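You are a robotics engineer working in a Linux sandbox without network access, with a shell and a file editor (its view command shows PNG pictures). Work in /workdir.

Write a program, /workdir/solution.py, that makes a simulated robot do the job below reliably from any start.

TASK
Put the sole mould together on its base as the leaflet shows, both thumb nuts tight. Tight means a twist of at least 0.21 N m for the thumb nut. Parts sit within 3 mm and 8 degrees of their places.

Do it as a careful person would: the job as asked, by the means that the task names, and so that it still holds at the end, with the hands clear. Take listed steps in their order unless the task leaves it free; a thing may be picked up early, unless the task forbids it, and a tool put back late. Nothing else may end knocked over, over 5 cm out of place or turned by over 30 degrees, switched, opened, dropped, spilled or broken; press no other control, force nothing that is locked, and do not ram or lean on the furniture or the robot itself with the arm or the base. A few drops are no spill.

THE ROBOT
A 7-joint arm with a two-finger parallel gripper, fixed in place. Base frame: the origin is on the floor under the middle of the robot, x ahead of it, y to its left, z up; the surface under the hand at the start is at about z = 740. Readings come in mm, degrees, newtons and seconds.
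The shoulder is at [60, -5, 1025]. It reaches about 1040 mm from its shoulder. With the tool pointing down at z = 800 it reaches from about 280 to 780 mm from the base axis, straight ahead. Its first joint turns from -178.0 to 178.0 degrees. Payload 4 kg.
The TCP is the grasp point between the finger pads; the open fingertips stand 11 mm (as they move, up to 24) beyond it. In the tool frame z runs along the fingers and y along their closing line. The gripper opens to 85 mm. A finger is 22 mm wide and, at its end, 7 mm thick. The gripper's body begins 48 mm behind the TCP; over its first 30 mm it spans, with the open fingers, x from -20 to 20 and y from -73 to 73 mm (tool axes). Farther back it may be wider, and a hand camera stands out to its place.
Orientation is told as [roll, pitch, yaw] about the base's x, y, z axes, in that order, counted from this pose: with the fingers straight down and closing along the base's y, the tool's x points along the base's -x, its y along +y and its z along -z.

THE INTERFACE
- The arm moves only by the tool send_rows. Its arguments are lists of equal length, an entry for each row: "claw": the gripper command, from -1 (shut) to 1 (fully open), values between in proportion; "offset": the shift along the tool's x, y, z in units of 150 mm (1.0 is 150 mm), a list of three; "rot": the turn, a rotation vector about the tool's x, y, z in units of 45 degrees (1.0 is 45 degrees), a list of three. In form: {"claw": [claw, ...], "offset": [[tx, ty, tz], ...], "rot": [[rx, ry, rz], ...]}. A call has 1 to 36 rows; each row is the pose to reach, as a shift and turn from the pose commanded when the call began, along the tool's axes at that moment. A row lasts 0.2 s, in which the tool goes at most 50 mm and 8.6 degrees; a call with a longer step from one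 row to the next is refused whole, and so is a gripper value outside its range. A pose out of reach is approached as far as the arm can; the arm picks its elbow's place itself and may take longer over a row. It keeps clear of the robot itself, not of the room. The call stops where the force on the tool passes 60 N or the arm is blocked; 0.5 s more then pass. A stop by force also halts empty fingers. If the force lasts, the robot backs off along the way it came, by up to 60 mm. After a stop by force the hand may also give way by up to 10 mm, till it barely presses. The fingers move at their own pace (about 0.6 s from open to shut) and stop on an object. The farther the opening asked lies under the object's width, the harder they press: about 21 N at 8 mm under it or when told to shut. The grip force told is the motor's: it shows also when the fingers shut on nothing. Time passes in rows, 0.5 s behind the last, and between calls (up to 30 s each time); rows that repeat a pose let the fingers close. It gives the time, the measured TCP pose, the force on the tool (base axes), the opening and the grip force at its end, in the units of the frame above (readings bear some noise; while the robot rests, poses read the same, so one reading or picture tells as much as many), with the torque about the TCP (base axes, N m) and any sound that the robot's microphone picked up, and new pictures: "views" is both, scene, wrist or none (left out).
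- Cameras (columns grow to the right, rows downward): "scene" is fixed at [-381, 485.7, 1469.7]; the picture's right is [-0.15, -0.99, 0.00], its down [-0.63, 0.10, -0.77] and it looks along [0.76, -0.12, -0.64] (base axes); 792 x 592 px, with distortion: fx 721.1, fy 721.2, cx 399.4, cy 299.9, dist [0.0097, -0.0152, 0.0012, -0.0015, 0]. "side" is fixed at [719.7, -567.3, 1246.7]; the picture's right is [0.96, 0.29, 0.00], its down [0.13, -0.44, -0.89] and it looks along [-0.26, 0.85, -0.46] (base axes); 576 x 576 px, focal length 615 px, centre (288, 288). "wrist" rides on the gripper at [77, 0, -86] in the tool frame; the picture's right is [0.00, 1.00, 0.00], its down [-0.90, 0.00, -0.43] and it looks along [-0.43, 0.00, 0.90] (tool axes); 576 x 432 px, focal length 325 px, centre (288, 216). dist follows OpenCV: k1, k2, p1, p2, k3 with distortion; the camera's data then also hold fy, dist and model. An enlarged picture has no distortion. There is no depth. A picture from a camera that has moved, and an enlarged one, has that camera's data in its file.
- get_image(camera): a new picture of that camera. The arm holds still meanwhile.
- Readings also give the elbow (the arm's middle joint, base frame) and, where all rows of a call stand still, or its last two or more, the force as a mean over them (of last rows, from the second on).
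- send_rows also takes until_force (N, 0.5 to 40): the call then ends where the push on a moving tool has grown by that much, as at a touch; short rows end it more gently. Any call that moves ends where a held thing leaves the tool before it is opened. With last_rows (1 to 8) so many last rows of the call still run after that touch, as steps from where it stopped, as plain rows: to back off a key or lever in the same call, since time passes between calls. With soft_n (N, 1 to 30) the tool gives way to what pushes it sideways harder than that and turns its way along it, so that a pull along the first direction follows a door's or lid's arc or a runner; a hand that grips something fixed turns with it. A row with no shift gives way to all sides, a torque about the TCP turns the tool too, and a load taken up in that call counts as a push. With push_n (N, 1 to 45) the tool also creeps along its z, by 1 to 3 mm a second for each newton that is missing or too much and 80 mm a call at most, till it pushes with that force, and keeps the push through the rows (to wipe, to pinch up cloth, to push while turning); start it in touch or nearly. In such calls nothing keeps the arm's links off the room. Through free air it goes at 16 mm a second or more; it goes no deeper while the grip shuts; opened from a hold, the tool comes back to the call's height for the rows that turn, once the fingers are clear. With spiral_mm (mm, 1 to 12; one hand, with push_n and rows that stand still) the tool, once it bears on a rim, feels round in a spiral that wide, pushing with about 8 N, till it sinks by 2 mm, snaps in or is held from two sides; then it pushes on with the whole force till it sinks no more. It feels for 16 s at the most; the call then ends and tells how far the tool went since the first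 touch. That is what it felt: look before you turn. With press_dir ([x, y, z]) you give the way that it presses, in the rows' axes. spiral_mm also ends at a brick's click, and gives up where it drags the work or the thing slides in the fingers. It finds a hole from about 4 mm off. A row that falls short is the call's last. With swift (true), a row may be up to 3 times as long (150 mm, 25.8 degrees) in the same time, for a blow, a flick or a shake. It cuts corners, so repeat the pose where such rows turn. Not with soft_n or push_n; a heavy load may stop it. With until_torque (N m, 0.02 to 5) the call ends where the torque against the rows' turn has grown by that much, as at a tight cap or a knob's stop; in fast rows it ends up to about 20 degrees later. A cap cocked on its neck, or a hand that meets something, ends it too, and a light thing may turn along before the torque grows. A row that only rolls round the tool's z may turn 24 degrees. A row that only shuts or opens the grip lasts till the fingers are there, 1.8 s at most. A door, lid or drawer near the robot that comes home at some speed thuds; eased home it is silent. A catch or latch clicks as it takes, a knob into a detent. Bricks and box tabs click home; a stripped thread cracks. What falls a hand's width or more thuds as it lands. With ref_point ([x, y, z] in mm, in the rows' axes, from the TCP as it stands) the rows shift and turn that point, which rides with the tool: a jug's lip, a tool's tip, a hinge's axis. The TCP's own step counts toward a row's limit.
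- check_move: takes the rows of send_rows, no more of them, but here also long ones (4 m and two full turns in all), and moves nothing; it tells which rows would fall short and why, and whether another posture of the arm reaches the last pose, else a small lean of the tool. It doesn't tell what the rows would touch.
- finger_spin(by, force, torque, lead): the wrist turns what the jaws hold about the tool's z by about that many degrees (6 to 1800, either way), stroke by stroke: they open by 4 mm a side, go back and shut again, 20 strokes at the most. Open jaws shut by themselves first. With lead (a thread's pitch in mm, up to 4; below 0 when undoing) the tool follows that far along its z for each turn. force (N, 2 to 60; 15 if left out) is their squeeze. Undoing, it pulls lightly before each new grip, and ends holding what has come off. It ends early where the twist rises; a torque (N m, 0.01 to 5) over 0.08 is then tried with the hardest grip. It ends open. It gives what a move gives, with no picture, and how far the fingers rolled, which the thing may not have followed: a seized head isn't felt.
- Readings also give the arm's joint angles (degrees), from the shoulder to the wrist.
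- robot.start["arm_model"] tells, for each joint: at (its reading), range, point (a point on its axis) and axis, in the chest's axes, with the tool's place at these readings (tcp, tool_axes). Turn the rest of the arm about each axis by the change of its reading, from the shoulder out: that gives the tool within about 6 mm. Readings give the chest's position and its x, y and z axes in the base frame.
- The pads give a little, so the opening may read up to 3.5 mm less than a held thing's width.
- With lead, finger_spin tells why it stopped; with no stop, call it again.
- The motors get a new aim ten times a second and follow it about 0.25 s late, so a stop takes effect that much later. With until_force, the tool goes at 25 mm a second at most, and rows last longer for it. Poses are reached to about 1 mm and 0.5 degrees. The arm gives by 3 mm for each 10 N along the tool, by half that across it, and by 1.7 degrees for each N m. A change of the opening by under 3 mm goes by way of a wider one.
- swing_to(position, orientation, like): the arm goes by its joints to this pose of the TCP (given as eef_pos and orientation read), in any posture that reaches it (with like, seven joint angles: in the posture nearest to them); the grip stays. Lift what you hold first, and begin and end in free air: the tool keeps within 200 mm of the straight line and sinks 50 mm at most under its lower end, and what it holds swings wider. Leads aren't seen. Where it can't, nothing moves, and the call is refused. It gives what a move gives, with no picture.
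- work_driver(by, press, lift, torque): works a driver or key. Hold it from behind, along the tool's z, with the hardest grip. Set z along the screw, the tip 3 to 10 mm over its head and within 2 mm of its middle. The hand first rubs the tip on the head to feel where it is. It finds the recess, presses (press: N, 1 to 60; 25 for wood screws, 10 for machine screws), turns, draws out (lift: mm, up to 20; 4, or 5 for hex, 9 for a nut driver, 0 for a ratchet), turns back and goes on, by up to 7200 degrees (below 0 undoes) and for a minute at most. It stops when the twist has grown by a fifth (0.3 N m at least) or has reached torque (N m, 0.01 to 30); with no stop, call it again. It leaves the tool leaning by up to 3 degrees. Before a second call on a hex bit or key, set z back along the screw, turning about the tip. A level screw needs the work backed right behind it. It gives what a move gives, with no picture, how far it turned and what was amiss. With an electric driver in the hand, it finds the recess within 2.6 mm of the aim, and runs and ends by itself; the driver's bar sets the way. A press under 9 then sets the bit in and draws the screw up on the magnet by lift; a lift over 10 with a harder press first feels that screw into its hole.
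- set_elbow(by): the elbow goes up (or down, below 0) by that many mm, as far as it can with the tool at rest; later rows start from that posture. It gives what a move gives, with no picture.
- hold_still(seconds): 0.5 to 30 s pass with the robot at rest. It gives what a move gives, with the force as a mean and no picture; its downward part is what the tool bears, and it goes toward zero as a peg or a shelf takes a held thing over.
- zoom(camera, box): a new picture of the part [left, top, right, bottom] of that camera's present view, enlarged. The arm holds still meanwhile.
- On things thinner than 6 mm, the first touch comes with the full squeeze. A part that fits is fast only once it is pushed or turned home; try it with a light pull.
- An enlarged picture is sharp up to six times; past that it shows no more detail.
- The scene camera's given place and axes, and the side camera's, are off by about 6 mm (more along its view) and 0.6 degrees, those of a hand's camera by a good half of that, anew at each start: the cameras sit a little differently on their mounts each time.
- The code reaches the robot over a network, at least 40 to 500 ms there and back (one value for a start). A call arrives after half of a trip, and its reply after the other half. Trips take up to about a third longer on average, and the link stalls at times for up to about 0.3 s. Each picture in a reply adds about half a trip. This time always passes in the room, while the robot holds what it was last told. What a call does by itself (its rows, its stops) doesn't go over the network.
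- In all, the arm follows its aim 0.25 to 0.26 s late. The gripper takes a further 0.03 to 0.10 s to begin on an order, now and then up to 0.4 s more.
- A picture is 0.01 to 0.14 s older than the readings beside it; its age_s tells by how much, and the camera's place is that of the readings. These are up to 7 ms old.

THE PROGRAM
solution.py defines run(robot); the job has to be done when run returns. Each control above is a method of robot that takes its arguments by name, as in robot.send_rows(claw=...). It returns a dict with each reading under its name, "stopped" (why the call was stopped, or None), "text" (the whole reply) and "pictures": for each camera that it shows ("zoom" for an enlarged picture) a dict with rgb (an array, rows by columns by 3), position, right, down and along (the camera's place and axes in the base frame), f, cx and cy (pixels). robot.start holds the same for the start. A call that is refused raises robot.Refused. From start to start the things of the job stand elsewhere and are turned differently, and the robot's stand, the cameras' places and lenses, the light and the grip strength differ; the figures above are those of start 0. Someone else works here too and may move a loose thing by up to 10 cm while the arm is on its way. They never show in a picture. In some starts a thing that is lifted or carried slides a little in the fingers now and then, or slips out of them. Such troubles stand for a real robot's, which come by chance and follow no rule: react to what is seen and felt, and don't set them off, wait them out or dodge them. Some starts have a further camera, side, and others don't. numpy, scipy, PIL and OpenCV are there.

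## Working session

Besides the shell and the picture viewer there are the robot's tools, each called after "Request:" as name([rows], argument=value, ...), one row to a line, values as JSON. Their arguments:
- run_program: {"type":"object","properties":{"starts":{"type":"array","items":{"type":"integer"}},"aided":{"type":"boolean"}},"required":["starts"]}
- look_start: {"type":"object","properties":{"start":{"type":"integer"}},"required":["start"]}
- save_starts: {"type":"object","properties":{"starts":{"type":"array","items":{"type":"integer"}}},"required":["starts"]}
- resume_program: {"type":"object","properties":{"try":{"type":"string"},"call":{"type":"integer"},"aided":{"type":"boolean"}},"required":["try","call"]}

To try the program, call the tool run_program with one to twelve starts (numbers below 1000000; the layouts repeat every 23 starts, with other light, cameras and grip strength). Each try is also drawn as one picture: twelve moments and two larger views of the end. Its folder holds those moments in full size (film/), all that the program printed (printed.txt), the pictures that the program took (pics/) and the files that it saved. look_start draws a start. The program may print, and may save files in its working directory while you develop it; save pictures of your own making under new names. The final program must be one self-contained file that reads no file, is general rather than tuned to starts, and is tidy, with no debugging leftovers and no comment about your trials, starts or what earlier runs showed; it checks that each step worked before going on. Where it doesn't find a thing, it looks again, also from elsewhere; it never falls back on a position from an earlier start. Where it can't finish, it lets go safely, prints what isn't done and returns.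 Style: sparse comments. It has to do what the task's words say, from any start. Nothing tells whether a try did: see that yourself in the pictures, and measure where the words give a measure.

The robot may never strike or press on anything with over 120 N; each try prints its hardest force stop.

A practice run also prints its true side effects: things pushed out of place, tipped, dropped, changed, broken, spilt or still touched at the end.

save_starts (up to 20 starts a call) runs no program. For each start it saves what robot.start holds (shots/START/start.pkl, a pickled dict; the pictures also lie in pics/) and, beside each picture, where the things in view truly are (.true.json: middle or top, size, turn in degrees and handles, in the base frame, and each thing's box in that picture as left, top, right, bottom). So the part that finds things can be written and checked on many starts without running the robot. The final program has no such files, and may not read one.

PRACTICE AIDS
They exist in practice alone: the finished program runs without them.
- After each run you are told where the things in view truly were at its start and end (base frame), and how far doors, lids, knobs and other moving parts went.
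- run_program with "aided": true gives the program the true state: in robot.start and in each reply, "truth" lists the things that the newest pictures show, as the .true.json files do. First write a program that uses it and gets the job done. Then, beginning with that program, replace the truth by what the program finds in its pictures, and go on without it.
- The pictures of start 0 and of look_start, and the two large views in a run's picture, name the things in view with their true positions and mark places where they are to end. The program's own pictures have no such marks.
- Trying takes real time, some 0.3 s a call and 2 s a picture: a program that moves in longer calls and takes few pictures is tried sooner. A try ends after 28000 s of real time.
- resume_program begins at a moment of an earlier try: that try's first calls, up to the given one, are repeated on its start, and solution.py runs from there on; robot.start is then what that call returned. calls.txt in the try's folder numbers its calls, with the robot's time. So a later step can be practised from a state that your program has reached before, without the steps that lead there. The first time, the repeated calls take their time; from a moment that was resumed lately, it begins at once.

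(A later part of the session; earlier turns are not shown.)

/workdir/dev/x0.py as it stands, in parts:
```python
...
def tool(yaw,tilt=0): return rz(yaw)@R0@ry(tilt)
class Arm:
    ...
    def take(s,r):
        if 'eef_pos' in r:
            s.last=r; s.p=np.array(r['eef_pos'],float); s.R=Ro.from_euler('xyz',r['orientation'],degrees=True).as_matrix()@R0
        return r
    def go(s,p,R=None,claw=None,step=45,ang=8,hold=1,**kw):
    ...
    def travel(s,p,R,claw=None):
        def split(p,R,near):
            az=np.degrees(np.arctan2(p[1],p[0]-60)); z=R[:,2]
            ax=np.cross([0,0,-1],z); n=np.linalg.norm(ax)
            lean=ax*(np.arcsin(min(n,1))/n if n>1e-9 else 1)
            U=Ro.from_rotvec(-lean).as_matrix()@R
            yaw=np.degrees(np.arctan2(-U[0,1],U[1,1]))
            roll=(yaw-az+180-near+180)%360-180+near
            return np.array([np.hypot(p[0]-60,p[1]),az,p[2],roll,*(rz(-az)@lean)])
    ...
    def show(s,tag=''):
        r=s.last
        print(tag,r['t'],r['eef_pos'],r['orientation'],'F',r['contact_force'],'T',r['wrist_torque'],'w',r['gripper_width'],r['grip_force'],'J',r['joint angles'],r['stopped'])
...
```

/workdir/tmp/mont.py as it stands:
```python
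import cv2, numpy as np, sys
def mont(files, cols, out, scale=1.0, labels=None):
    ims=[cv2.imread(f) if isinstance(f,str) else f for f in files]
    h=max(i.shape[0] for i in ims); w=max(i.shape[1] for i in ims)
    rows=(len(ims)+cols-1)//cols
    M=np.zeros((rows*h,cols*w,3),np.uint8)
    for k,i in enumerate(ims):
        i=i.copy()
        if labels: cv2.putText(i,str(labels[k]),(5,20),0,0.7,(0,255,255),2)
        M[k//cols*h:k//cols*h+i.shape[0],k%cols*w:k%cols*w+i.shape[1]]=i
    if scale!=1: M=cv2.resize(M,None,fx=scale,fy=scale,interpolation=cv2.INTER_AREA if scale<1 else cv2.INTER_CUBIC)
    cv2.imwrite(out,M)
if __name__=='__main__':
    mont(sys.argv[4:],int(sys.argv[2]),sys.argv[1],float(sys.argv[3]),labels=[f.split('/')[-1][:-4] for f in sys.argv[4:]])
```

Request:
run_program(starts=[0])

```text
start 0: the program ran to its end; ended at 153 s after 111 calls; force stops 0; side effects: none; picture: runs/006_start0/film.png
truly, at the start (base frame, mm): mould base middle [472.0, 315.0, 776.0], turned -42.0 degrees; heel insert middle [589.0, 480.0, 746.0], turned -133.0 degrees; waist insert middle [208.0, 365.0, 746.0], turned -139.0 degrees; ball insert middle [471.0, 513.0, 746.0], turned -175.0 degrees; toe insert middle [609.0, -53.0, 746.0], turned 49.0 degrees; heel core middle [345.0, 234.0, 744.0], turned 76.0 degrees; size plug middle [114.0, 651.0, 750.0], turned -97.0 degrees; guide pin middle [655.0, 107.0, 769.0], turned -56.0 degrees; guide pin middle [683.0, 66.0, 769.0], turned -56.0 degrees; guide pin middle [711.0, 24.0, 769.0], turned -56.0 degrees; guide pin middle [739.0, -17.0, 769.0], turned -56.0 degrees; side frame middle [231.0, 495.0, 752.0], turned 112.0 degrees; side frame middle [364.0, 679.0, 752.0], turned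 -80.0 degrees; mould lid middle [780.0, 207.0, 752.0], turned 150.0 degrees; sprue bush middle [493.0, 132.0, 753.0], turned 55.0 degrees; washer middle [627.0, 58.0, 769.0], turned -56.0 degrees
truly, at the end (base frame, mm): mould base middle [472.0, 315.0, 776.0], turned -42.0 degrees; heel insert middle [589.0, 480.0, 746.0], turned -133.0 degrees; waist insert middle [208.0, 365.0, 746.0], turned -139.0 degrees; ball insert middle [471.0, 513.0, 746.0], turned -175.0 degrees; toe insert middle [609.0, -53.0, 746.0], turned 49.0 degrees; heel core middle [345.0, 234.0, 744.0], turned 76.0 degrees; size plug middle [114.0, 651.0, 750.0], turned -97.0 degrees; guide pin middle [655.0, 107.0, 769.0], turned -56.0 degrees; guide pin middle [683.0, 66.0, 769.0], turned -56.0 degrees; guide pin middle [711.0, 24.0, 769.0], turned -56.0 degrees; guide pin middle [739.0, -17.0, 769.0], turned -56.0 degrees; side frame middle [231.0, 495.0, 752.0], turned 112.0 degrees; side frame middle [364.0, 679.0, 752.0], turned -80.0 degrees; mould lid middle [780.0, 207.0, 752.0], turned 150.0 degrees; sprue bush middle [493.0, 132.0, 753.0], turned 55.0 degrees; washer middle [627.0, 58.0, 769.0], turned -56.0 degrees
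 [-0.03, -0.01, -0.03] w 42.4 0.0 J [-5.3, 27.3, 1.9, 100.0, -1.2, 52.9, 17.6] None
 102.4 [500.3, -49.8, 900.4] [0.0, 0.1, -170.1] F [0.2, -0.4, -0.2] T [-0.03, 0.02, -0.02] w 0.0 17.1 J [-5.3, 27.1, 1.9, 100.0, -1.2, 52.9, 17.6] None
 108.2 [499.9, -49.5, 899.4] [-0.3, 0.0, 99.7] F [-0.1, 0.1, -0.5] T [0.01, -0.02, 0.04] w 85.3 0.1 J [10.5, 28.0, 24.7, 101.0, -14.2, 53.7, -60.2] None
 111.8 [500.6, -50.9, 899.9] [-0.1, -0.1, 100.1] F [0.0, 1.1, -0.9] T [0.01, 0.02, -0.03] w 42.3 0.0 J [10.1, 28.2, 24.6, 100.5, -14.2, 54.3, -59.6] None
 115.4 [499.9, -48.9, 900.1] [0.1, 0.3, 99.6] F [-0.4, 0.6, 0.4] T [0.0, 0.02, 0.02] w 21.6 0.0 J [11.0, 28.2, 24.9, 100.7, -13.8, 54.2, -60.9] None
 118.9 [500.6, -50.2, 900.1] [-0.1, -0.2, 100.1] F [0.2, 0.6, -0.6] T [0.0, 0.01, 0.02] w 0.0 16.5 J [10.2, 28.2, 24.6, 100.5, -14.2, 54.3, -59.8] None
[100, 0, 0] [-1.4  0.6  1.1] 121.0 [0.8, 0.1, 100.1]
    [-1.3  0.8  1.2] 122.2 [0.5, 0.2, 100.1] [0.2, 0.4, 1.0]
    [-1.3  0.8  1.2] 123.4 [0.5, 0.2, 100.1] [0.0, -0.4, 0.3]
    [-1.3  0.8  1.2] 124.6 [0.5, 0.2, 100.1] [0.5, 0.0, 0.4]
[0, 30, 0] [ 1.1 -1.9 -0.3] 125.6 [0.0, 0.3, 99.7]
    [ 0.9 -2.3 -0.4] 126.8 [0.0, 0.2, 99.7] [0.2, 0.4, 0.1]
    [ 0.9 -2.3 -0.5] 128.0 [0.0, 0.2, 99.7] [0.4, 0.0, -0.3]
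    [ 0.9 -2.3 -0.5] 129.2 [0.0, 0.2, 99.7] [-0.3, -0.2, -1.0]
[2, 0, 0] [0.1 0.4 0.1] 130.2 [-0.2, -0.3, 100.3]
    [0.1 0.6 0.2] 131.4 [-0.2, -0.3, 100.2] [0.0, -0.1, 0.1]
    [0.1 0.6 0.2] 132.8 [-0.2, -0.3, 100.2] [-0.2, 0.0, 0.2]
    [0.1 0.6 0.2] 134.0 [-0.2, -0.3, 100.2] [-0.7, 0.5, -0.1]
[0.5, 0, 0] [ 0.6  0.2 -0.1] 134.9 [0.0, 0.2, 100.2]
    [0.6 0.1 0. ] 136.1 [0.0, 0.2, 100.2] [1.2, -0.7, -0.4]
    [0.6 0.1 0. ] 137.4 [0.0, 0.2, 100.2] [0.1, 0.5, 0.2]
    [0.6 0.1 0. ] 138.6 [0.0, 0.2, 100.2] [0.4, 0.0, 0.0]
[0, 0.3, 0] [-0.9  0.8 -0.1] 139.5 [0.0, 0.2, 99.7]
    [-1.   0.7 -0.1] 140.8 [0.0, 0.2, 99.7] [0.0, 0.1, -1.0]
    [-1.   0.7 -0.1] 142.0 [0.0, 0.2, 99.7] [0.2, 0.2, 0.1]
    [-1.   0.7 -0.1] 143.2 [0.0, 0.2, 99.7] [0.8, 0.3, -0.9]
[0, 0, -0.4] [ 0.2 -0.2 -0.9] 144.1 [-0.2, -0.3, 100.3]
    [ 0.3  0.  -0.6] 145.4 [-0.2, -0.3, 100.2] [0.4, -0.3, 0.0]
    [ 0.2  0.  -0.6] 146.6 [-0.2, -0.3, 100.2] [0.0, 0.1, -0.6]
    [ 0.2  0.  -0.6] 147.8 [-0.2, -0.3, 100.2] [-0.5, -0.1, 0.2]
[0, 0, -30] [ 0.8  0.4 -0.8] 148.8 [0.5, 0.0, 99.7]
    [ 0.6  0.5 -0.7] 150.0 [0.4, 0.0, 99.7] [-0.9, -0.4, -0.4]
    [ 0.6  0.5 -0.8] 151.2 [0.4, 0.0, 99.7] [0.3, 0.1, 0.3]
    [ 0.6  0.5 -0.8] 152.4 [0.4, 0.0, 99.7] [-0.9, -0.4, -0.1]
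```

```bash
cd /workdir; python3 - <<'E'
import pickle,sys
sys.path.insert(0,'tmp')
from mont import *
L=pickle.load(open('runs/006_start0/log.pkl','rb'))
Z=[l for l in L if l['tag'] not in('hand','fingers')]
mont([l['pic']['rgb'][...,::-1] for l in Z],5,'tmp/a.png',0.68,[f"{i} {l['tag']}" for i,l in enumerate(Z)])
Z=[l for l in L if l['tag']=='hand']+[l for l in L if l['tag']=='fingers'][:3]
mont([l['pic']['rgb'][...,::-1] for l in Z],4,'tmp/b.png',0.8)
E
```

```text
(no output)
```

View /workdir/tmp/a.png

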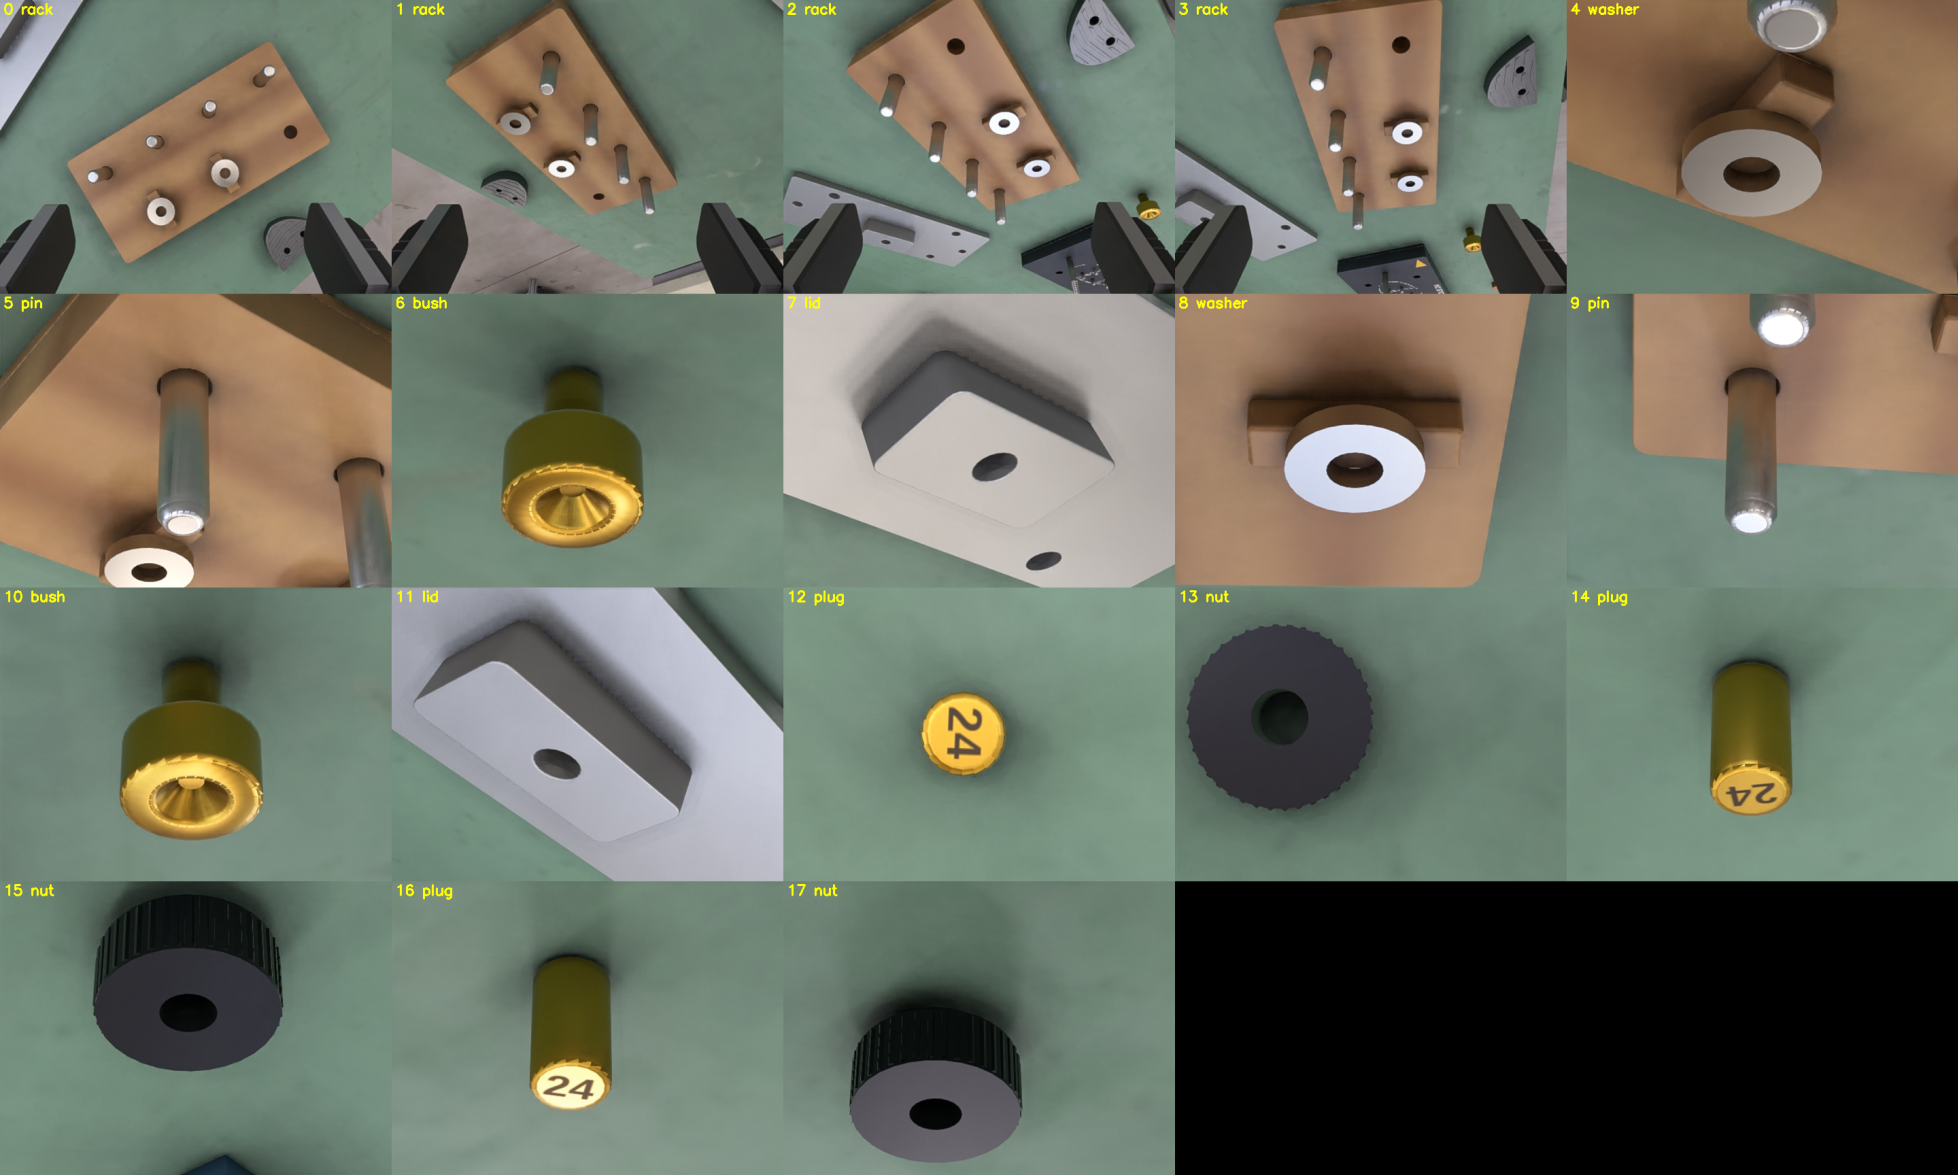

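View /workdir/tmp/b.png

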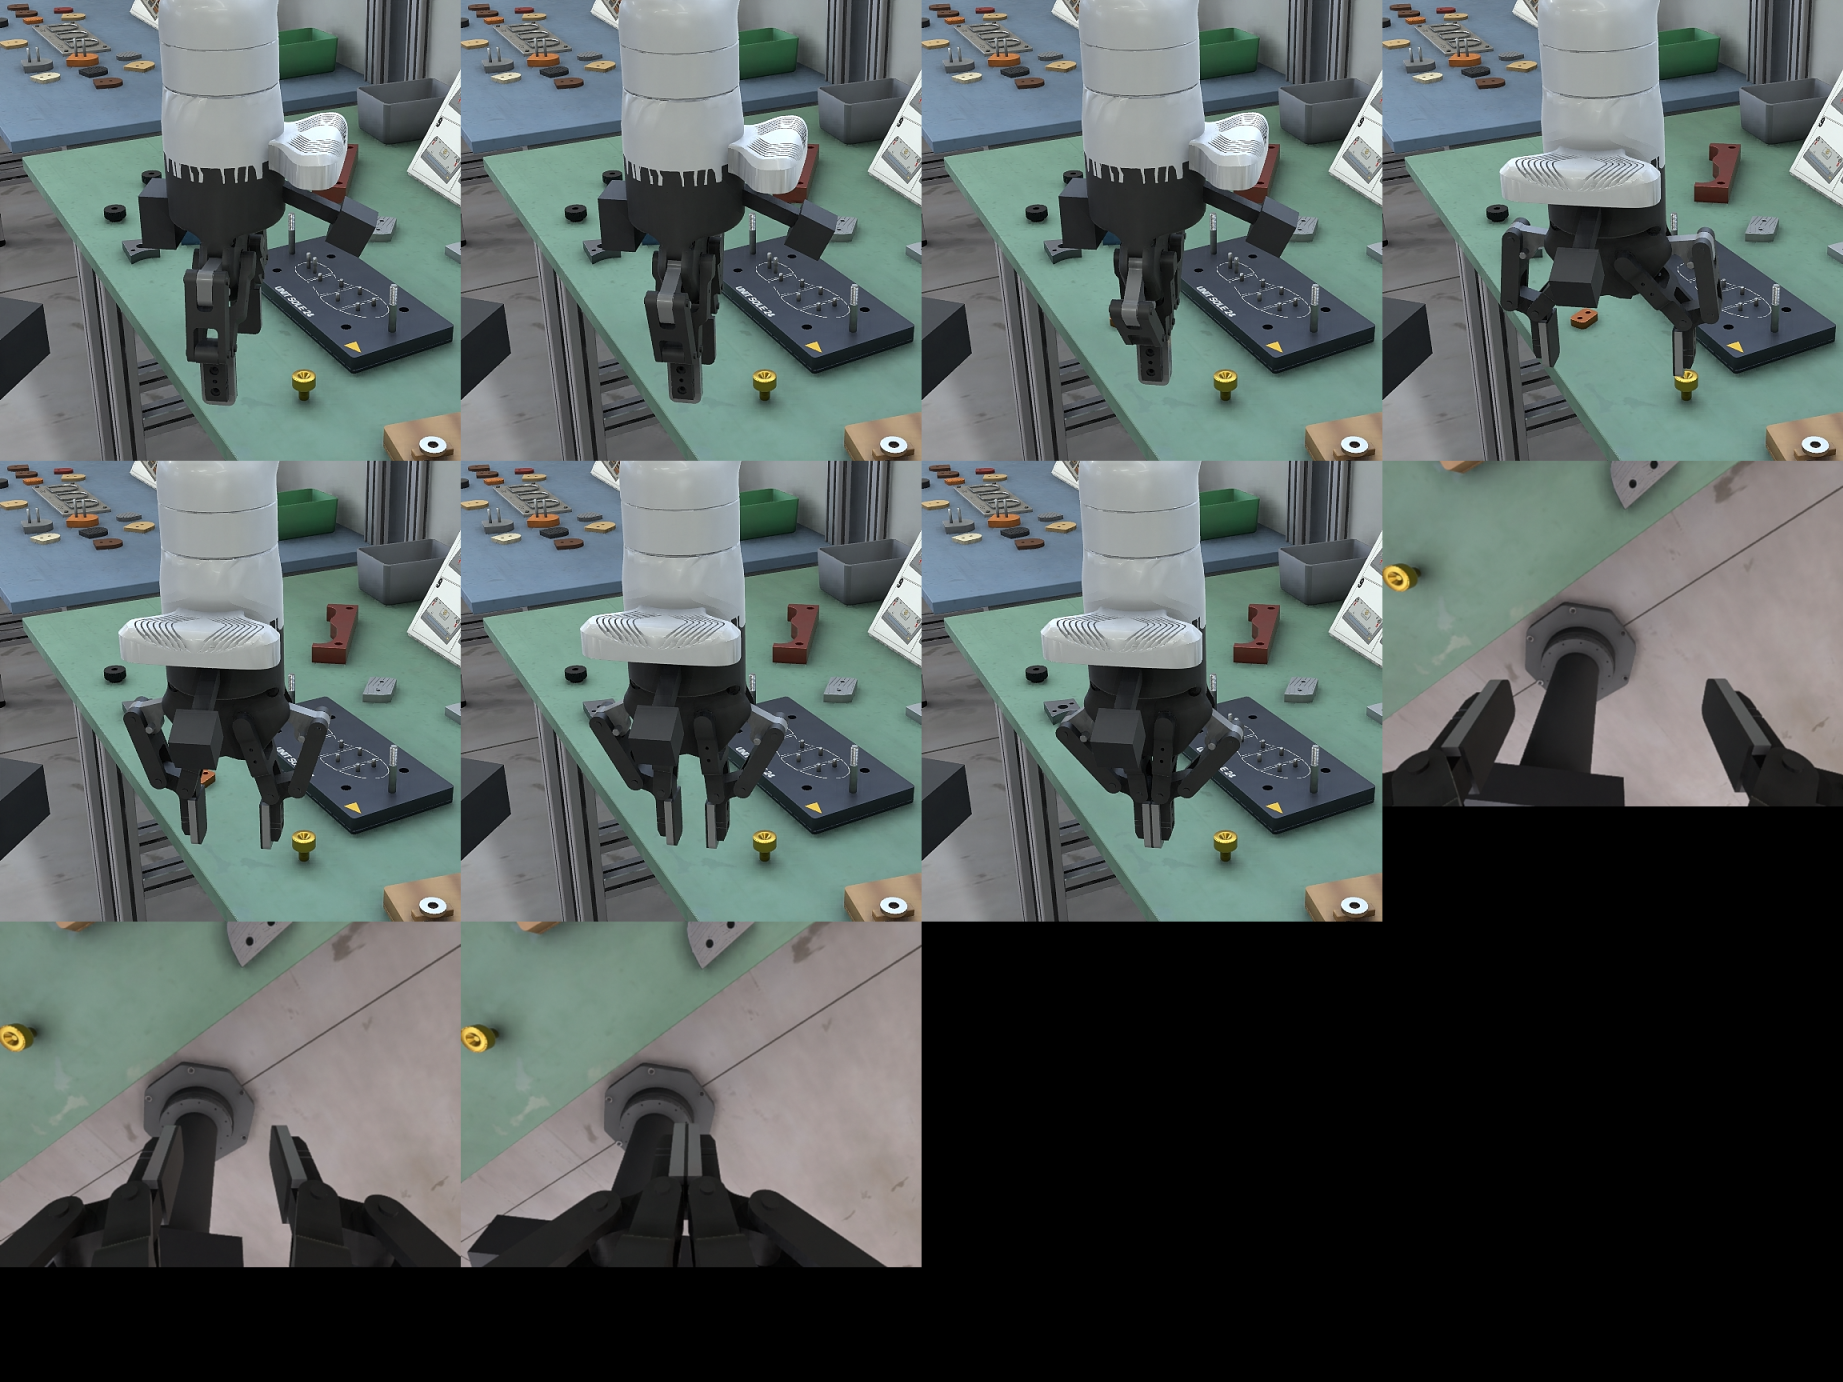

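```bash
cd /workdir; cat > dev/e4.py <<'E'
def run(robot):
    a=Arm(robot)
    p=np.array([330,420,800.]); R=tool(57+180)
    a.travel([330,420,950],R); a.go(p,R); 
    cmd=np.zeros(3); p0=a.p.copy()
    def step(d,n=1,hold=0,**kw):
        nonlocal cmd
        d=np.array(d,float); cmd=cmd+d
        f=list(np.arange(1,n+1)/n)+[1]*hold
        a.take(robot.send_rows(claw=[a.claw]*len(f),offset=[(R.T@d*k/150).tolist() for k in f],rot=[[0,0,0]]*len(f),views='none',**kw))
        print(d,'err',a.p-p0-cmd,a.last['orientation'],a.last['joint angles'])
    for i in range(3): step([0,0,0])
    for i in range(8): step([.25,0,0])
    for i in range(8): step([-.25,0,0])
    for i in range(4): step([0,0,5])
    for i in range(4): step([0,0,-5])
    for i in range(4): step([0,.5,0])
    for i in range(4): step([0,-.5,0])
    print('slow')
    for i in range(2):
        step([0,0,20],10,2); step([0,0,-20],10,2)
    for i in range(2):
        step([0,0,20],1,2); step([0,0,-20],1,2)
    for w in (85,70,55,40,25,12,2):
        a.go(p-[0,0,25],R,claw=w/42.5-1,hold=3)
        a.go(p-[0,0,55],R,until_force=3,step=1.5,hold=0); a.show(f'touch {w}'); print(a.last['text'][:200].split('\n')[0])
        a.take(robot.hold_still(seconds=.5)); a.show()
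        a.go(a.p+[0,0,10],R)
E
cat dev/x0.py dev/e4.py > solution.py
```

```text
(no output)
```

Request:
run_program(starts=[0])

```text
start 0: the program ran to its end; ended at 101 s after 73 calls; force stops 0; side effects: none; picture: runs/007_start0/film.png
truly, at the start (base frame, mm): mould base middle [472.0, 315.0, 776.0], turned -42.0 degrees; heel insert middle [589.0, 480.0, 746.0], turned -133.0 degrees; waist insert middle [208.0, 365.0, 746.0], turned -139.0 degrees; ball insert middle [471.0, 513.0, 746.0], turned -175.0 degrees; toe insert middle [609.0, -53.0, 746.0], turned 49.0 degrees; heel core middle [345.0, 234.0, 744.0], turned 76.0 degrees; size plug middle [114.0, 651.0, 750.0], turned -97.0 degrees; guide pin middle [655.0, 107.0, 769.0], turned -56.0 degrees; guide pin middle [683.0, 66.0, 769.0], turned -56.0 degrees; guide pin middle [711.0, 24.0, 769.0], turned -56.0 degrees; guide pin middle [739.0, -17.0, 769.0], turned -56.0 degrees; side frame middle [231.0, 495.0, 752.0], turned 112.0 degrees; side frame middle [364.0, 679.0, 752.0], turned -80.0 degrees; mould lid middle [780.0, 207.0, 752.0], turned 150.0 degrees; sprue bush middle [493.0, 132.0, 753.0], turned 55.0 degrees; washer middle [627.0, 58.0, 769.0], turned -56.0 degrees
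truly, at the end (base frame, mm): mould base middle [472.0, 315.0, 776.0], turned -42.0 degrees; heel insert middle [589.0, 480.0, 746.0], turned -133.0 degrees; waist insert middle [208.0, 365.0, 746.0], turned -139.0 degrees; ball insert middle [471.0, 513.0, 746.0], turned -175.0 degrees; toe insert middle [609.0, -53.0, 746.0], turned 49.0 degrees; heel core middle [345.0, 234.0, 744.0], turned 76.0 degrees; size plug middle [114.0, 651.0, 750.0], turned -97.0 degrees; guide pin middle [655.0, 107.0, 769.0], turned -56.0 degrees; guide pin middle [683.0, 66.0, 769.0], turned -56.0 degrees; guide pin middle [711.0, 24.0, 769.0], turned -56.0 degrees; guide pin middle [739.0, -17.0, 769.0], turned -56.0 degrees; side frame middle [231.0, 495.0, 752.0], turned 112.0 degrees; side frame middle [364.0, 679.0, 752.0], turned -80.0 degrees; mould lid middle [780.0, 207.0, 752.0], turned 150.0 degrees; sprue bush middle [493.0, 132.0, 753.0], turned 55.0 degrees; washer middle [627.0, 58.0, 769.0], turned -56.0 degrees
w lies on the row's line, as far along as the tool got
t: 65.2
 66.4 [330.6, 419.7, 768.7] [-0.3, -0.1, -122.7] F [-0.9, -0.1, -0.6] T [0.0, -0.01, -0.02] w 70.1 0.0 J [51.7, 45.9, -8.3, 94.8, 8.9, 40.1, -7.1] None
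touch 55 72.3 [329.5, 419.9, 760.0] [0.2, 0.1, -123.2] F [0.1, 0.4, 0.7] T [0.0, 0.01, 0.02] w 55.0 0.2 J [52.4, 46.7, -7.7, 95.2, 9.2, 38.7, -8.1] stopped in row 12: the force on the tool changed by as much as was asked; the commanded pose now lies on the row's line, as far along as the tool got
t: 72.3
 73.5 [329.5, 420.1, 760.0] [0.2, 0.1, -123.2] F [0.4, -0.5, -0.3] T [-0.02, 0.02, -0.03] w 55.0 0.1 J [52.5, 46.7, -7.6, 95.2, 9.2, 38.6, -8.1] None
touch 40 78.9 [329.1, 419.8, 762.6] [0.1, 0.0, -123.2] F [0.2, -0.2, 0.3] T [-0.01, 0.03, 0.01] w 40.3 0.0 J [52.4, 46.4, -7.8, 95.2, 9.2, 39.0, -8.1] stopped in row 10: the force on the tool changed by as much as was asked; the commanded pose now lies on the row's line, as far along as the tool got
t: 78.9
 80.2 [329.2, 419.9, 762.6] [0.2, 0.0, -123.2] F [0.0, -0.6, 0.8] T [0.01, 0.0, -0.01] w 40.3 0.0 J [52.5, 46.4, -7.7, 95.3, 9.2, 39.0, -8.2] None
touch 25 85.4 [330.3, 419.6, 764.1] [0.2, 0.0, -123.2] F [0.5, -0.4, 0.5] T [0.0, 0.01, -0.01] w 25.2 0.1 J [52.3, 46.3, -7.8, 95.1, 9.2, 39.2, -8.0] stopped in row 9: the force on the tool changed by as much as was asked; the commanded pose now lies on the row's line, as far along as the tool got
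t: 85.4
 86.7 [330.4, 419.7, 764.1] [0.2, 0.1, -123.2] F [-1.1, 1.0, -0.6] T [-0.03, 0.02, 0.01] w 25.2 0.1 J [52.3, 46.3, -7.8, 95.1, 9.2, 39.2, -8.1] None
touch 12 92.0 [330.4, 419.7, 764.2] [0.2, 0.0, -123.2] F [0.2, -0.2, 0.9] T [0.01, -0.02, -0.01] w 12.3 0.0 J [52.3, 46.3, -7.9, 95.0, 9.2, 39.4, -8.0] stopped in row 10: the force on the tool changed by as much as was asked; the commanded pose now lies on the row's line, as far along as the tool got
t: 92.0
 93.2 [330.4, 419.8, 764.2] [0.2, 0.0, -123.2] F [-0.2, 0.2, -0.4] T [0.01, -0.03, 0.02] w 12.3 0.0 J [52.3, 46.3, -7.8, 95.0, 9.2, 39.4, -8.1] None
touch 2 98.6 [330.2, 420.0, 764.0] [-0.1, -0.1, -122.8] F [0.0, -0.5, 0.1] T [0.02, 0.01, -0.02] w 2.6 0.1 J [51.9, 46.3, -8.2, 94.9, 9.2, 39.4, -7.5] stopped in row 10: the force on the tool changed by as much as was asked; the commanded pose now lies on the row's line, as far along as the tool got
t: 98.6
 99.8 [330.2, 420.0, 764.0] [-0.1, -0.1, -122.8] F [1.0, -0.7, 0.4] T [0.02, 0.01, -0.03] w 2.6 0.0 J [51.9, 46.3, -8.2, 94.9, 9.2, 39.4, -7.5] None
```

```bash
cd /workdir; cat runs/007_start0/printed.txt | cut -c1-200
```

```text
[0. 0. 0.] err [0.  0.1 0.4] [-0.2, 0.1, -123.1] [51.7, 42.3, -8.6, 94.1, 8.0, 44.1, -6.9]
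[0. 0. 0.] err [0.  0.1 0.3] [-0.2, 0.1, -123.1] [51.7, 42.3, -8.6, 94.1, 8.0, 44.2, -6.9]
[0. 0. 0.] err [0.  0.1 0.3] [-0.2, 0.1, -123.1] [51.7, 42.3, -8.6, 94.1, 8.0, 44.2, -6.9]
[0.25 0.   0.  ] err [ 1.15 -0.2  -0.7 ] [-0.2, 0.1, -123.1] [51.6, 42.5, -8.6, 94.0, 8.0, 44.1, -6.8]
[0.25 0.   0.  ] err [ 0.8 -0.1 -0.5] [-0.2, 0.1, -123.1] [51.6, 42.4, -8.6, 94.0, 8.0, 44.1, -6.8]
[0.25 0.   0.  ] err [ 0.55 -0.1  -0.5 ] [-0.2, 0.1, -123.1] [51.6, 42.4, -8.6, 94.0, 8.0, 44.1, -6.8]
[0.25 0.   0.  ] err [ 0.3 -0.1 -0.5] [-0.2, 0.1, -123.1] [51.6, 42.4, -8.6, 94.0, 8.0, 44.1, -6.8]
[0.25 0.   0.  ] err [ 0.85 -1.5  -0.8 ] [-0.2, 0.1, -123.1] [51.4, 42.4, -8.6, 94.1, 8.0, 44.0, -6.6]
[0.25 0.   0.  ] err [ 0.5 -1.3 -0.7] [-0.2, 0.1, -123.1] [51.4, 42.4, -8.6, 94.1, 8.0, 44.0, -6.6]
[0.25 0.   0.  ] err [ 0.55 -0.2  -0.6 ] [-0.2, 0.1, -123.0] [51.5, 42.5, -8.6, 93.9, 8.0, 44.1, -6.7]
[0.25 0.   0.  ] err [ 1.3 -0.6 -0.6] [-0.2, 0.1, -123.1] [51.4, 42.5, -8.6, 93.8, 8.0, 44.2, -6.6]
[-0.25  0.    0.  ] err [ 0.55 -1.3  -0.7 ] [-0.2, 0.1, -123.0] [51.4, 42.4, -8.6, 94.1, 8.0, 44.0, -6.6]
[-0.25  0.    0.  ] err [ 1.1 -1.3 -1.1] [-0.2, 0.1, -123.1] [51.4, 42.5, -8.6, 94.0, 8.0, 44.0, -6.6]
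[-0.25  0.    0.  ] err [ 1.45 -1.2  -1.  ] [-0.2, 0.1, -123.1] [51.4, 42.5, -8.6, 94.0, 8.0, 44.0, -6.6]
[-0.25  0.    0.  ] err [ 0.1 -1.  -1.3] [-0.2, 0.1, -123.0] [51.5, 42.5, -8.6, 94.1, 8.0, 43.9, -6.7]
[-0.25  0.    0.  ] err [ 0.45 -0.9  -1.1 ] [-0.2, 0.1, -123.1] [51.5, 42.5, -8.6, 94.1, 8.0, 43.9, -6.7]
[-0.25  0.    0.  ] err [ 1.1  0.2 -1.3] [-0.2, 0.1, -123.0] [51.6, 42.6, -8.6, 93.9, 8.0, 44.1, -6.8]
[-0.25  0.    0.  ] err [ 1.35  0.   -1.3 ] [-0.2, 0.1, -123.1] [51.6, 42.6, -8.6, 93.9, 8.0, 44.1, -6.8]
[-0.25  0.    0.  ] err [ 0.5  0.4 -1.1] [-0.2, 0.1, -123.0] [51.7, 42.5, -8.6, 94.0, 8.0, 44.0, -6.9]
[0. 0. 5.] err [ 0.5 -0.2 -1.2] [-0.2, 0.1, -123.1] [51.6, 42.0, -8.7, 93.9, 8.0, 44.6, -6.8]
[0. 0. 5.] err [ 0.2  0.7 -1.9] [-0.2, 0.1, -123.1] [51.6, 41.6, -8.7, 93.6, 7.9, 45.3, -6.8]
[0. 0. 5.] err [ 0.5  0.7 -1.9] [-0.2, 0.1, -123.1] [51.5, 41.1, -8.8, 93.4, 7.8, 46.0, -6.7]
[0. 0. 5.] err [ 0.4 -0.5 -2.3] [-0.2, 0.1, -123.1] [51.4, 40.6, -8.9, 93.4, 7.7, 46.5, -6.6]
[ 0.  0. -5.] err [ 0.5 -0.1 -1.8] [-0.2, 0.0, -123.0] [51.5, 41.2, -8.8, 93.4, 7.8, 46.1, -6.7]
[ 0.  0. -5.] err [ 1.6 -0.7 -1.5] [-0.2, 0.0, -123.1] [51.4, 41.6, -8.8, 93.7, 7.9, 45.3, -6.6]
[ 0.  0. -5.] err [ 1.4 -0.5 -0.6] [-0.2, 0.1, -123.0] [51.5, 42.0, -8.7, 93.8, 8.0, 44.7, -6.7]
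[ 0.  0. -5.] err [ 1.6 -0.2 -0.3] [-0.2, 0.0, -123.0] [51.5, 42.5, -8.6, 93.9, 8.1, 44.2, -6.8]
[0.  0.5 0. ] err [ 1.6 -0.7 -0.4] [-0.2, 0.1, -123.1] [51.5, 42.4, -8.6, 93.9, 8.1, 44.1, -6.8]
[0.  0.5 0. ] err [ 0.7 -0.1 -1.4] [-0.2, 0.1, -123.0] [51.7, 42.6, -8.6, 93.9, 8.1, 44.1, -6.9]
[0.  0.5 0. ] err [ 0.7 -0.6 -1.3] [-0.2, 0.1, -123.1] [51.7, 42.6, -8.6, 93.9, 8.1, 44.1, -6.9]
[0.  0.5 0. ] err [ 0.7 -1.1 -1.3] [-0.2, 0.1, -123.1] [51.7, 42.6, -8.6, 93.9, 8.1, 44.1, -6.9]
[ 0.  -0.5  0. ] err [ 0.7 -0.6 -1.3] [-0.2, 0.1, -123.1] [51.7, 42.6, -8.6, 93.9, 8.1, 44.1, -6.9]
[ 0.  -0.5  0. ] err [ 0.6 -1.3 -2.5] [-0.2, 0.1, -123.1] [51.6, 42.6, -8.6, 94.1, 8.1, 43.8, -6.9]
[ 0.  -0.5  0. ] err [ 0.6 -0.7 -2.4] [-0.2, 0.1, -123.1] [51.6, 42.6, -8.6, 94.1, 8.1, 43.8, -6.9]
[ 0.  -0.5  0. ] err [ 0.6  0.  -1. ] [-0.2, 0.1, -123.1] [51.6, 42.5, -8.6, 94.1, 8.1, 44.0, -6.9]
slow
[ 0.  0. 20.] err [ 0.4 -1.1 -1.4] [-0.2, 0.1, -123.1] [51.3, 40.5, -9.0, 93.5, 7.8, 46.6, -6.6]
[  0.   0. -20.] err [ 0.6 -0.5 -1.3] [-0.2, 0.1, -123.1] [51.6, 42.5, -8.6, 94.1, 8.1, 43.9, -6.9]
[ 0.  0. 20.] err [ 1.  -0.6 -1.9] [-0.2, 0.1, -123.1] [51.3, 40.6, -9.0, 93.3, 7.8, 46.6, -6.6]
[  0.   0. -20.] err [ 0.7 -0.8 -1.8] [-0.2, 0.1, -123.1] [51.5, 42.5, -8.7, 94.2, 8.2, 43.9, -6.9]
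[ 0.  0. 20.] err [ 0.5 -0.3 -2.1] [-0.2, 0.1, -123.1] [51.4, 40.6, -9.0, 93.3, 7.8, 46.5, -6.7]
[  0.   0. -20.] err [ 0.2 -0.9 -0.6] [-0.2, 0.0, -123.0] [51.5, 42.4, -8.7, 94.2, 8.2, 44.0, -7.0]
[ 0.  0. 20.] err [ 0.1 -0.9 -0.9] [-0.2, 0.1, -123.1] [51.3, 40.4, -9.1, 93.4, 7.8, 46.6, -6.7]
[  0.   0. -20.] err [-0.3  0.3 -0.7] [-0.2, 0.1, -123.0] [51.6, 42.5, -8.8, 94.1, 8.2, 44.0, -7.1]
touch 85 59.2 [329.4, 421.1, 775.5] [0.5, 0.2, -122.8] F [-1.9, 1.2, 1.5] T [-0.11, -0.12, 0.02] w 84.6 0.1 J [52.7, 45.0, -7.7, 94.9, 9.2, 40.5, -8.0] stopped in row 3: the force on the tool changed 
t: 59.2
 60.4 [329.9, 421.3, 776.0] [0.2, 0.0, -123.2] F [-1.9, 2.3, 0.5] T [-0.1, -0.15, 0.05] w 84.6 0.0 J [52.4, 45.1, -7.9, 94.6, 8.9, 40.9, -7.9] None
touch 70 65.2 [330.6, 419.7, 768.6] [-0.3, -0.2, -122.7] F [-0.5, 0.0, -0.3] T [0.03, 0.01, -0.02] w 70.1 0.0 J [51.7, 45.9, -8.3, 94.7, 8.9, 40.2, -7.1] stopped in row 7: the force on the tool change
t: 65.2
 66.4 [330.6, 419.7, 768.7] [-0.3, -0.1, -122.7] F [-0.9, -0.1, -0.6] T [0.0, -0.01, -0.02] w 70.1 0.0 J [51.7, 45.9, -8.3, 94.8, 8.9, 40.1, -7.1] None
touch 55 72.3 [329.5, 419.9, 760.0] [0.2, 0.1, -123.2] F [0.1, 0.4, 0.7] T [0.0, 0.01, 0.02] w 55.0 0.2 J [52.4, 46.7, -7.7, 95.2, 9.2, 38.7, -8.1] stopped in row 12: the force on the tool changed by 
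t: 72.3
 73.5 [329.5, 420.1, 760.0] [0.2, 0.1, -123.2] F [0.4, -0.5, -0.3] T [-0.02, 0.02, -0.03] w 55.0 0.1 J [52.5, 46.7, -7.6, 95.2, 9.2, 38.6, -8.1] None
touch 40 78.9 [329.1, 419.8, 762.6] [0.1, 0.0, -123.2] F [0.2, -0.2, 0.3] T [-0.01, 0.03, 0.01] w 40.3 0.0 J [52.4, 46.4, -7.8, 95.2, 9.2, 39.0, -8.1] stopped in row 10: the force on the tool changed 
t: 78.9
 80.2 [329.2, 419.9, 762.6] [0.2, 0.0, -123.2] F [0.0, -0.6, 0.8] T [0.01, 0.0, -0.01] w 40.3 0.0 J [52.5, 46.4, -7.7, 95.3, 9.2, 39.0, -8.2] None
touch 25 85.4 [330.3, 419.6, 764.1] [0.2, 0.0, -123.2] F [0.5, -0.4, 0.5] T [0.0, 0.01, -0.01] w 25.2 0.1 J [52.3, 46.3, -7.8, 95.1, 9.2, 39.2, -8.0] stopped in row 9: the force on the tool changed by
t: 85.4
 86.7 [330.4, 419.7, 764.1] [0.2, 0.1, -123.2] F [-1.1, 1.0, -0.6] T [-0.03, 0.02, 0.01] w 25.2 0.1 J [52.3, 46.3, -7.8, 95.1, 9.2, 39.2, -8.1] None
touch 12 92.0 [330.4, 419.7, 764.2] [0.2, 0.0, -123.2] F [0.2, -0.2, 0.9] T [0.01, -0.02, -0.01] w 12.3 0.0 J [52.3, 46.3, -7.9, 95.0, 9.2, 39.4, -8.0] stopped in row 10: the force on the tool changed
t: 92.0
 93.2 [330.4, 419.8, 764.2] [0.2, 0.0, -123.2] F [-0.2, 0.2, -0.4] T [0.01, -0.03, 0.02] w 12.3 0.0 J [52.3, 46.3, -7.8, 95.0, 9.2, 39.4, -8.1] None
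touch 2 98.6 [330.2, 420.0, 764.0] [-0.1, -0.1, -122.8] F [0.0, -0.5, 0.1] T [0.02, 0.01, -0.02] w 2.6 0.1 J [51.9, 46.3, -8.2, 94.9, 9.2, 39.4, -7.5] stopped in row 10: the force on the tool changed 
t: 98.6
 99.8 [330.2, 420.0, 764.0] [-0.1, -0.1, -122.8] F [1.0, -0.7, 0.4] T [0.02, 0.01, -0.03] w 2.6 0.0 J [51.9, 46.3, -8.2, 94.9, 9.2, 39.4, -7.5] None
```

```bash
cd /workdir; cat > dev/a_base.py <<'E'
"""Assembles the sole mould as its leaflet shows. Units: mm, degrees, newtons; poses are 4 x 4 matrices."""
import cv2
import numpy as np
from scipy.optimize import least_squares
from scipy.spatial.transform import Rotation

UP = np.array([0.0, 0.0, 1.0])
DOWN = np.diag([-1.0, 1.0, -1.0, 1.0])


class Trouble(Exception):
    """A step that has failed and may be tried again."""


# ---------------------------------------------------------------- geometry

def shift(x=0.0, y=0.0, z=0.0):
    T = np.eye(4)
    T[:3, 3] = x, y, z
    return T


def turn(x=0.0, y=0.0, z=0.0):
    T = np.eye(4)
    T[:3, :3] = cv2.Rodrigues(np.radians([x, y, z]).astype(float))[0]
    return T


def screw(v):
    return shift(*v[:3]) @ turn(*v[3:6])


def unscrew(T):
    return np.r_[T[:3, 3], Rotation.from_matrix(T[:3, :3]).as_rotvec(degrees=True)]


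def inv(T):
    return np.linalg.inv(T)


def apply(T, points):
    return np.asarray(points, float) @ T[:3, :3].T + T[:3, 3]


def raised(T, dz):
    return shift(z=dz) @ T


def flat(x, y, z, yaw):
    return shift(x, y, z) @ turn(z=yaw)


def heading(T):
    return np.degrees(np.arctan2(T[1, 0] - T[0, 1], T[0, 0] + T[1, 1]))


def slant(T):
    return np.degrees(np.arccos(np.clip(T[2, 2], -1, 1)))


def wrap(angle):
    return (angle + 180) % 360 - 180


def norm(v):
    return np.linalg.norm(v, axis=-1)


def apart(A, B):
    return norm(A[:2, 3] - B[:2, 3])


E
cat > dev/b_arm.py <<'E'
# ---------------------------------------------------------------- arm

SHOULDER = np.array([60.0, 0.0, 1025.0])
UPPER_ARM, FOREARM, HAND = 420.8, 314.4, 309.5


def azimuth(p):
    return np.degrees(np.arctan2(p[1] - SHOULDER[1], p[0] - SHOULDER[0]))


def radius(p):
    return norm(np.asarray(p)[..., :2] - SHOULDER[:2])


def polar(r, angle, z):
    return np.array([SHOULDER[0] + r * np.cos(np.radians(angle)), SHOULDER[1] + r * np.sin(np.radians(angle)), z])


def tool_pose(p, roll, tilt=0.0):
    """Roll 0 has the camera on the far side; a positive tilt swings the fingers toward the camera's side."""
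    return flat(*p, azimuth(p) + 180 + roll) @ DOWN @ turn(y=tilt)


def roll_of(T):
    return wrap(heading(T @ DOWN) - azimuth(T[:3, 3]) - 180)


def tip_reach(width):
    return np.sqrt(57.0 ** 2 - (width / 2 - 5.7) ** 2) - 32.7


def posture(T):
    """The wrist's distance from the shoulder and the joint angles with the elbow on top."""
    w = T[:3, 3] - HAND * T[:3, 2] - SHOULDER
    span = norm(w)
    elbow = np.arccos(np.clip((span ** 2 - UPPER_ARM ** 2 - FOREARM ** 2) / (2 * UPPER_ARM * FOREARM), -1, 1))
    base = np.arctan2(w[1], w[0])
    lift = np.arctan2(np.hypot(w[0], w[1]), w[2]) - np.arctan2(FOREARM * np.sin(elbow), UPPER_ARM + FOREARM * np.cos(elbow))
    M = (turn(z=np.degrees(base)) @ turn(y=np.degrees(lift + elbow)))[:3, :3].T @ T[:3, :3] * [-1, -1, 1]
    wrist = -np.arctan2(M[1, 2], M[0, 2]), np.arccos(np.clip(M[2, 2], -1, 1)), -np.arctan2(M[2, 1], -M[2, 0])
    return span, np.degrees([base, lift, 0, elbow, *wrist])


def strain(T):
    """0 for an easy pose, 1 at the edge of the arm's range, more beyond it."""
    span, joints = posture(T)
    return max(0, (span - 690) / 34, (300 - span) / 35, (joints[5] - 100) / 13, (abs(joints[6]) - 110) / 50,
               (abs(roll_of(T)) - 110) / 50, (abs(joints[4]) - 45) / 40, (18 - joints[5]) / 14)


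class Arm:
    def __init__(self, robot):
        self.robot = robot
        self.opening = 85.0
        self.read(robot.start)
        self.aim = self.pose.copy()
        last = robot.start['joint angles'][6]
        self.roll = last + wrap(roll_of(self.pose) - last)

    def read(self, reply):
        self.reply = reply
        self.pose = np.eye(4)
        self.pose[:3, :3] = Rotation.from_euler('xyz', reply['orientation'], degrees=True).as_matrix()
        self.pose = shift(*reply['eef_pos']) @ self.pose @ DOWN
        self.width = reply['gripper_width']
        self.force = np.array(reply['contact_force'])
        return reply

    def follow(self, poses, opening=None, **options):
        """Runs through the poses; tells whether the tool was stopped on the way."""
        if opening is not None:
            self.opening = float(np.clip(opening, 0, 85))
        while poses:
            steps = [unscrew(inv(self.aim) @ T) for T in poses[:36]]
            count = next((i for i, s in enumerate(steps) if i and norm(s[3:]) > 165), len(steps))
            steps = np.array(steps[:count])
            self.read(self.robot.send_rows(claw=[self.opening / 42.5 - 1] * count, offset=(steps[:, :3] / 150).tolist(),
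                                           rot=(steps[:, 3:] / 45).tolist(), views='none', **options))
            for T in poses[:count]:
                self.roll += wrap(roll_of(T) - self.roll)
            goal, poses = poses[count - 1], poses[count:]
            way = goal[:3, 3] - self.aim[:3, 3]
            miss = unscrew(inv(goal) @ self.pose)
            if self.reply['stopped'] and 'until_force' in options and norm(way) > 0:
                self.aim = shift(*way * (way @ (self.pose[:3, 3] - goal[:3, 3])) / (way @ way)) @ goal
                return True
            if self.reply['stopped'] or 'push_n' in options or 'soft_n' in options:
                self.resync()
                return bool(self.reply['stopped'])
            # In free air the readings scatter round the pose that the robot believes to be commanded.
            self.aim = goal @ screw(0.3 * miss) if norm(self.force) < 2.5 + self.load else goal
        return False

    load = 0.0

    def resync(self):
        self.aim = self.pose.copy()
        self.roll += wrap(roll_of(self.pose) - self.roll)

    def line(self, goal, step=30.0, opening=None, rest=1, **options):
        v = unscrew(inv(self.aim) @ goal)
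        n = int(max(norm(v[:3]) / step, norm(v[3:]) / 7.5)) + 1
        return self.follow([self.aim @ screw(v * min(k / n, 1)) for k in range(1, n + 1 + rest)], opening, **options)

    def grip(self, opening):
        self.follow([self.aim] * 2, opening)

    def route(self, goals, step):
        """Poses along straight legs, with the tool rolling the way that its last joint allows."""
        def lean(T):
            return unscrew(turn(z=-heading(T @ DOWN)) @ T @ DOWN)[3:]
        poses, here, roll = [], self.aim, self.roll
        for goal in goals:
            a = np.r_[here[:3, 3], roll + azimuth(here[:3, 3]), lean(here)]
            swept = wrap(azimuth(goal[:3, 3]) - azimuth(here[:3, 3]))
            b = np.r_[goal[:3, 3], roll_of(goal) + azimuth(here[:3, 3]) + swept, lean(goal)]
            n = int(max(norm(b[:3] - a[:3]) / step, np.hypot(b[3] - a[3], norm(b[4:] - a[4:])) / 7.8)) + 1
            for k in range(1, n + 1):
                v = a + (b - a) * k / n
                poses.append(flat(*v[:3], v[3] + 180) @ turn(*v[4:]) @ DOWN)
            here, roll = goal, roll_of(goal)
        return poses

    def lift_elbow(self):
        joints = posture(self.pose)[1]
        sag = SHOULDER[2] + UPPER_ARM * np.cos(np.radians(joints[1])) - self.reply['elbow'][2]
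        if sag > 25:
            self.read(self.robot.set_elbow(by=float(min(sag, 200))))


E
cat > dev/e5.py <<'E'
import pickle, json
def run(robot):
    arm=Arm(robot); sc=robot.start['pictures']['scene']
    im=cv2.blur(sc['rgb'],(5,5)).astype(float)[::4,::4]
    g=(im[...,1]-np.maximum(im[...,0],im[...,2]))/(im.mean(2)+5)>0.06
    v,u=np.nonzero(g); d=sc['along']+np.outer((u*4-sc['cx'])/sc['f'],sc['right'])+np.outer((v*4-sc['cy'])/sc['f'],sc['down'])
    X=sc['position']+d*((740-sc['position'][2])/d[:,2:]); w=norm(X-sc['position'])**3
    k=(radius(X)<650)&(d[:,2]<0); m=np.average(X[k],axis=0,weights=w[k]); a0=azimuth(m); print('a0',a0)
    log=[]
    views=[(430,-48,25),(430,0,25),(430,48,25),(650,45,33),(650,15,33),(650,-15,33),(650,-45,33)]
    for r,a,tilt in views:
        T=tool_pose(polar(r-30,a0+a,970),0,tilt)
        P=arm.route([T],45); st=max(strain(t) for t in P)
        arm.follow(P+[T],85); j=arm.reply['joint angles']; arm.lift_elbow()
        print(round(st,2),j,arm.reply['joint angles'],np.round(posture(T)[1]),np.round(unscrew(inv(T)@arm.pose),1),arm.reply['stopped'])
        r=robot.get_image(camera='wrist'); log.append(dict(pic=r['pictures']['wrist'],T=arm.pose.copy(),truth=r.get('truth'),w=arm.width))
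    pickle.dump(log,open('log.pkl','wb'))
E
cat dev/a_base.py dev/b_arm.py dev/e5.py > solution.py
```

```text
(no output)
```

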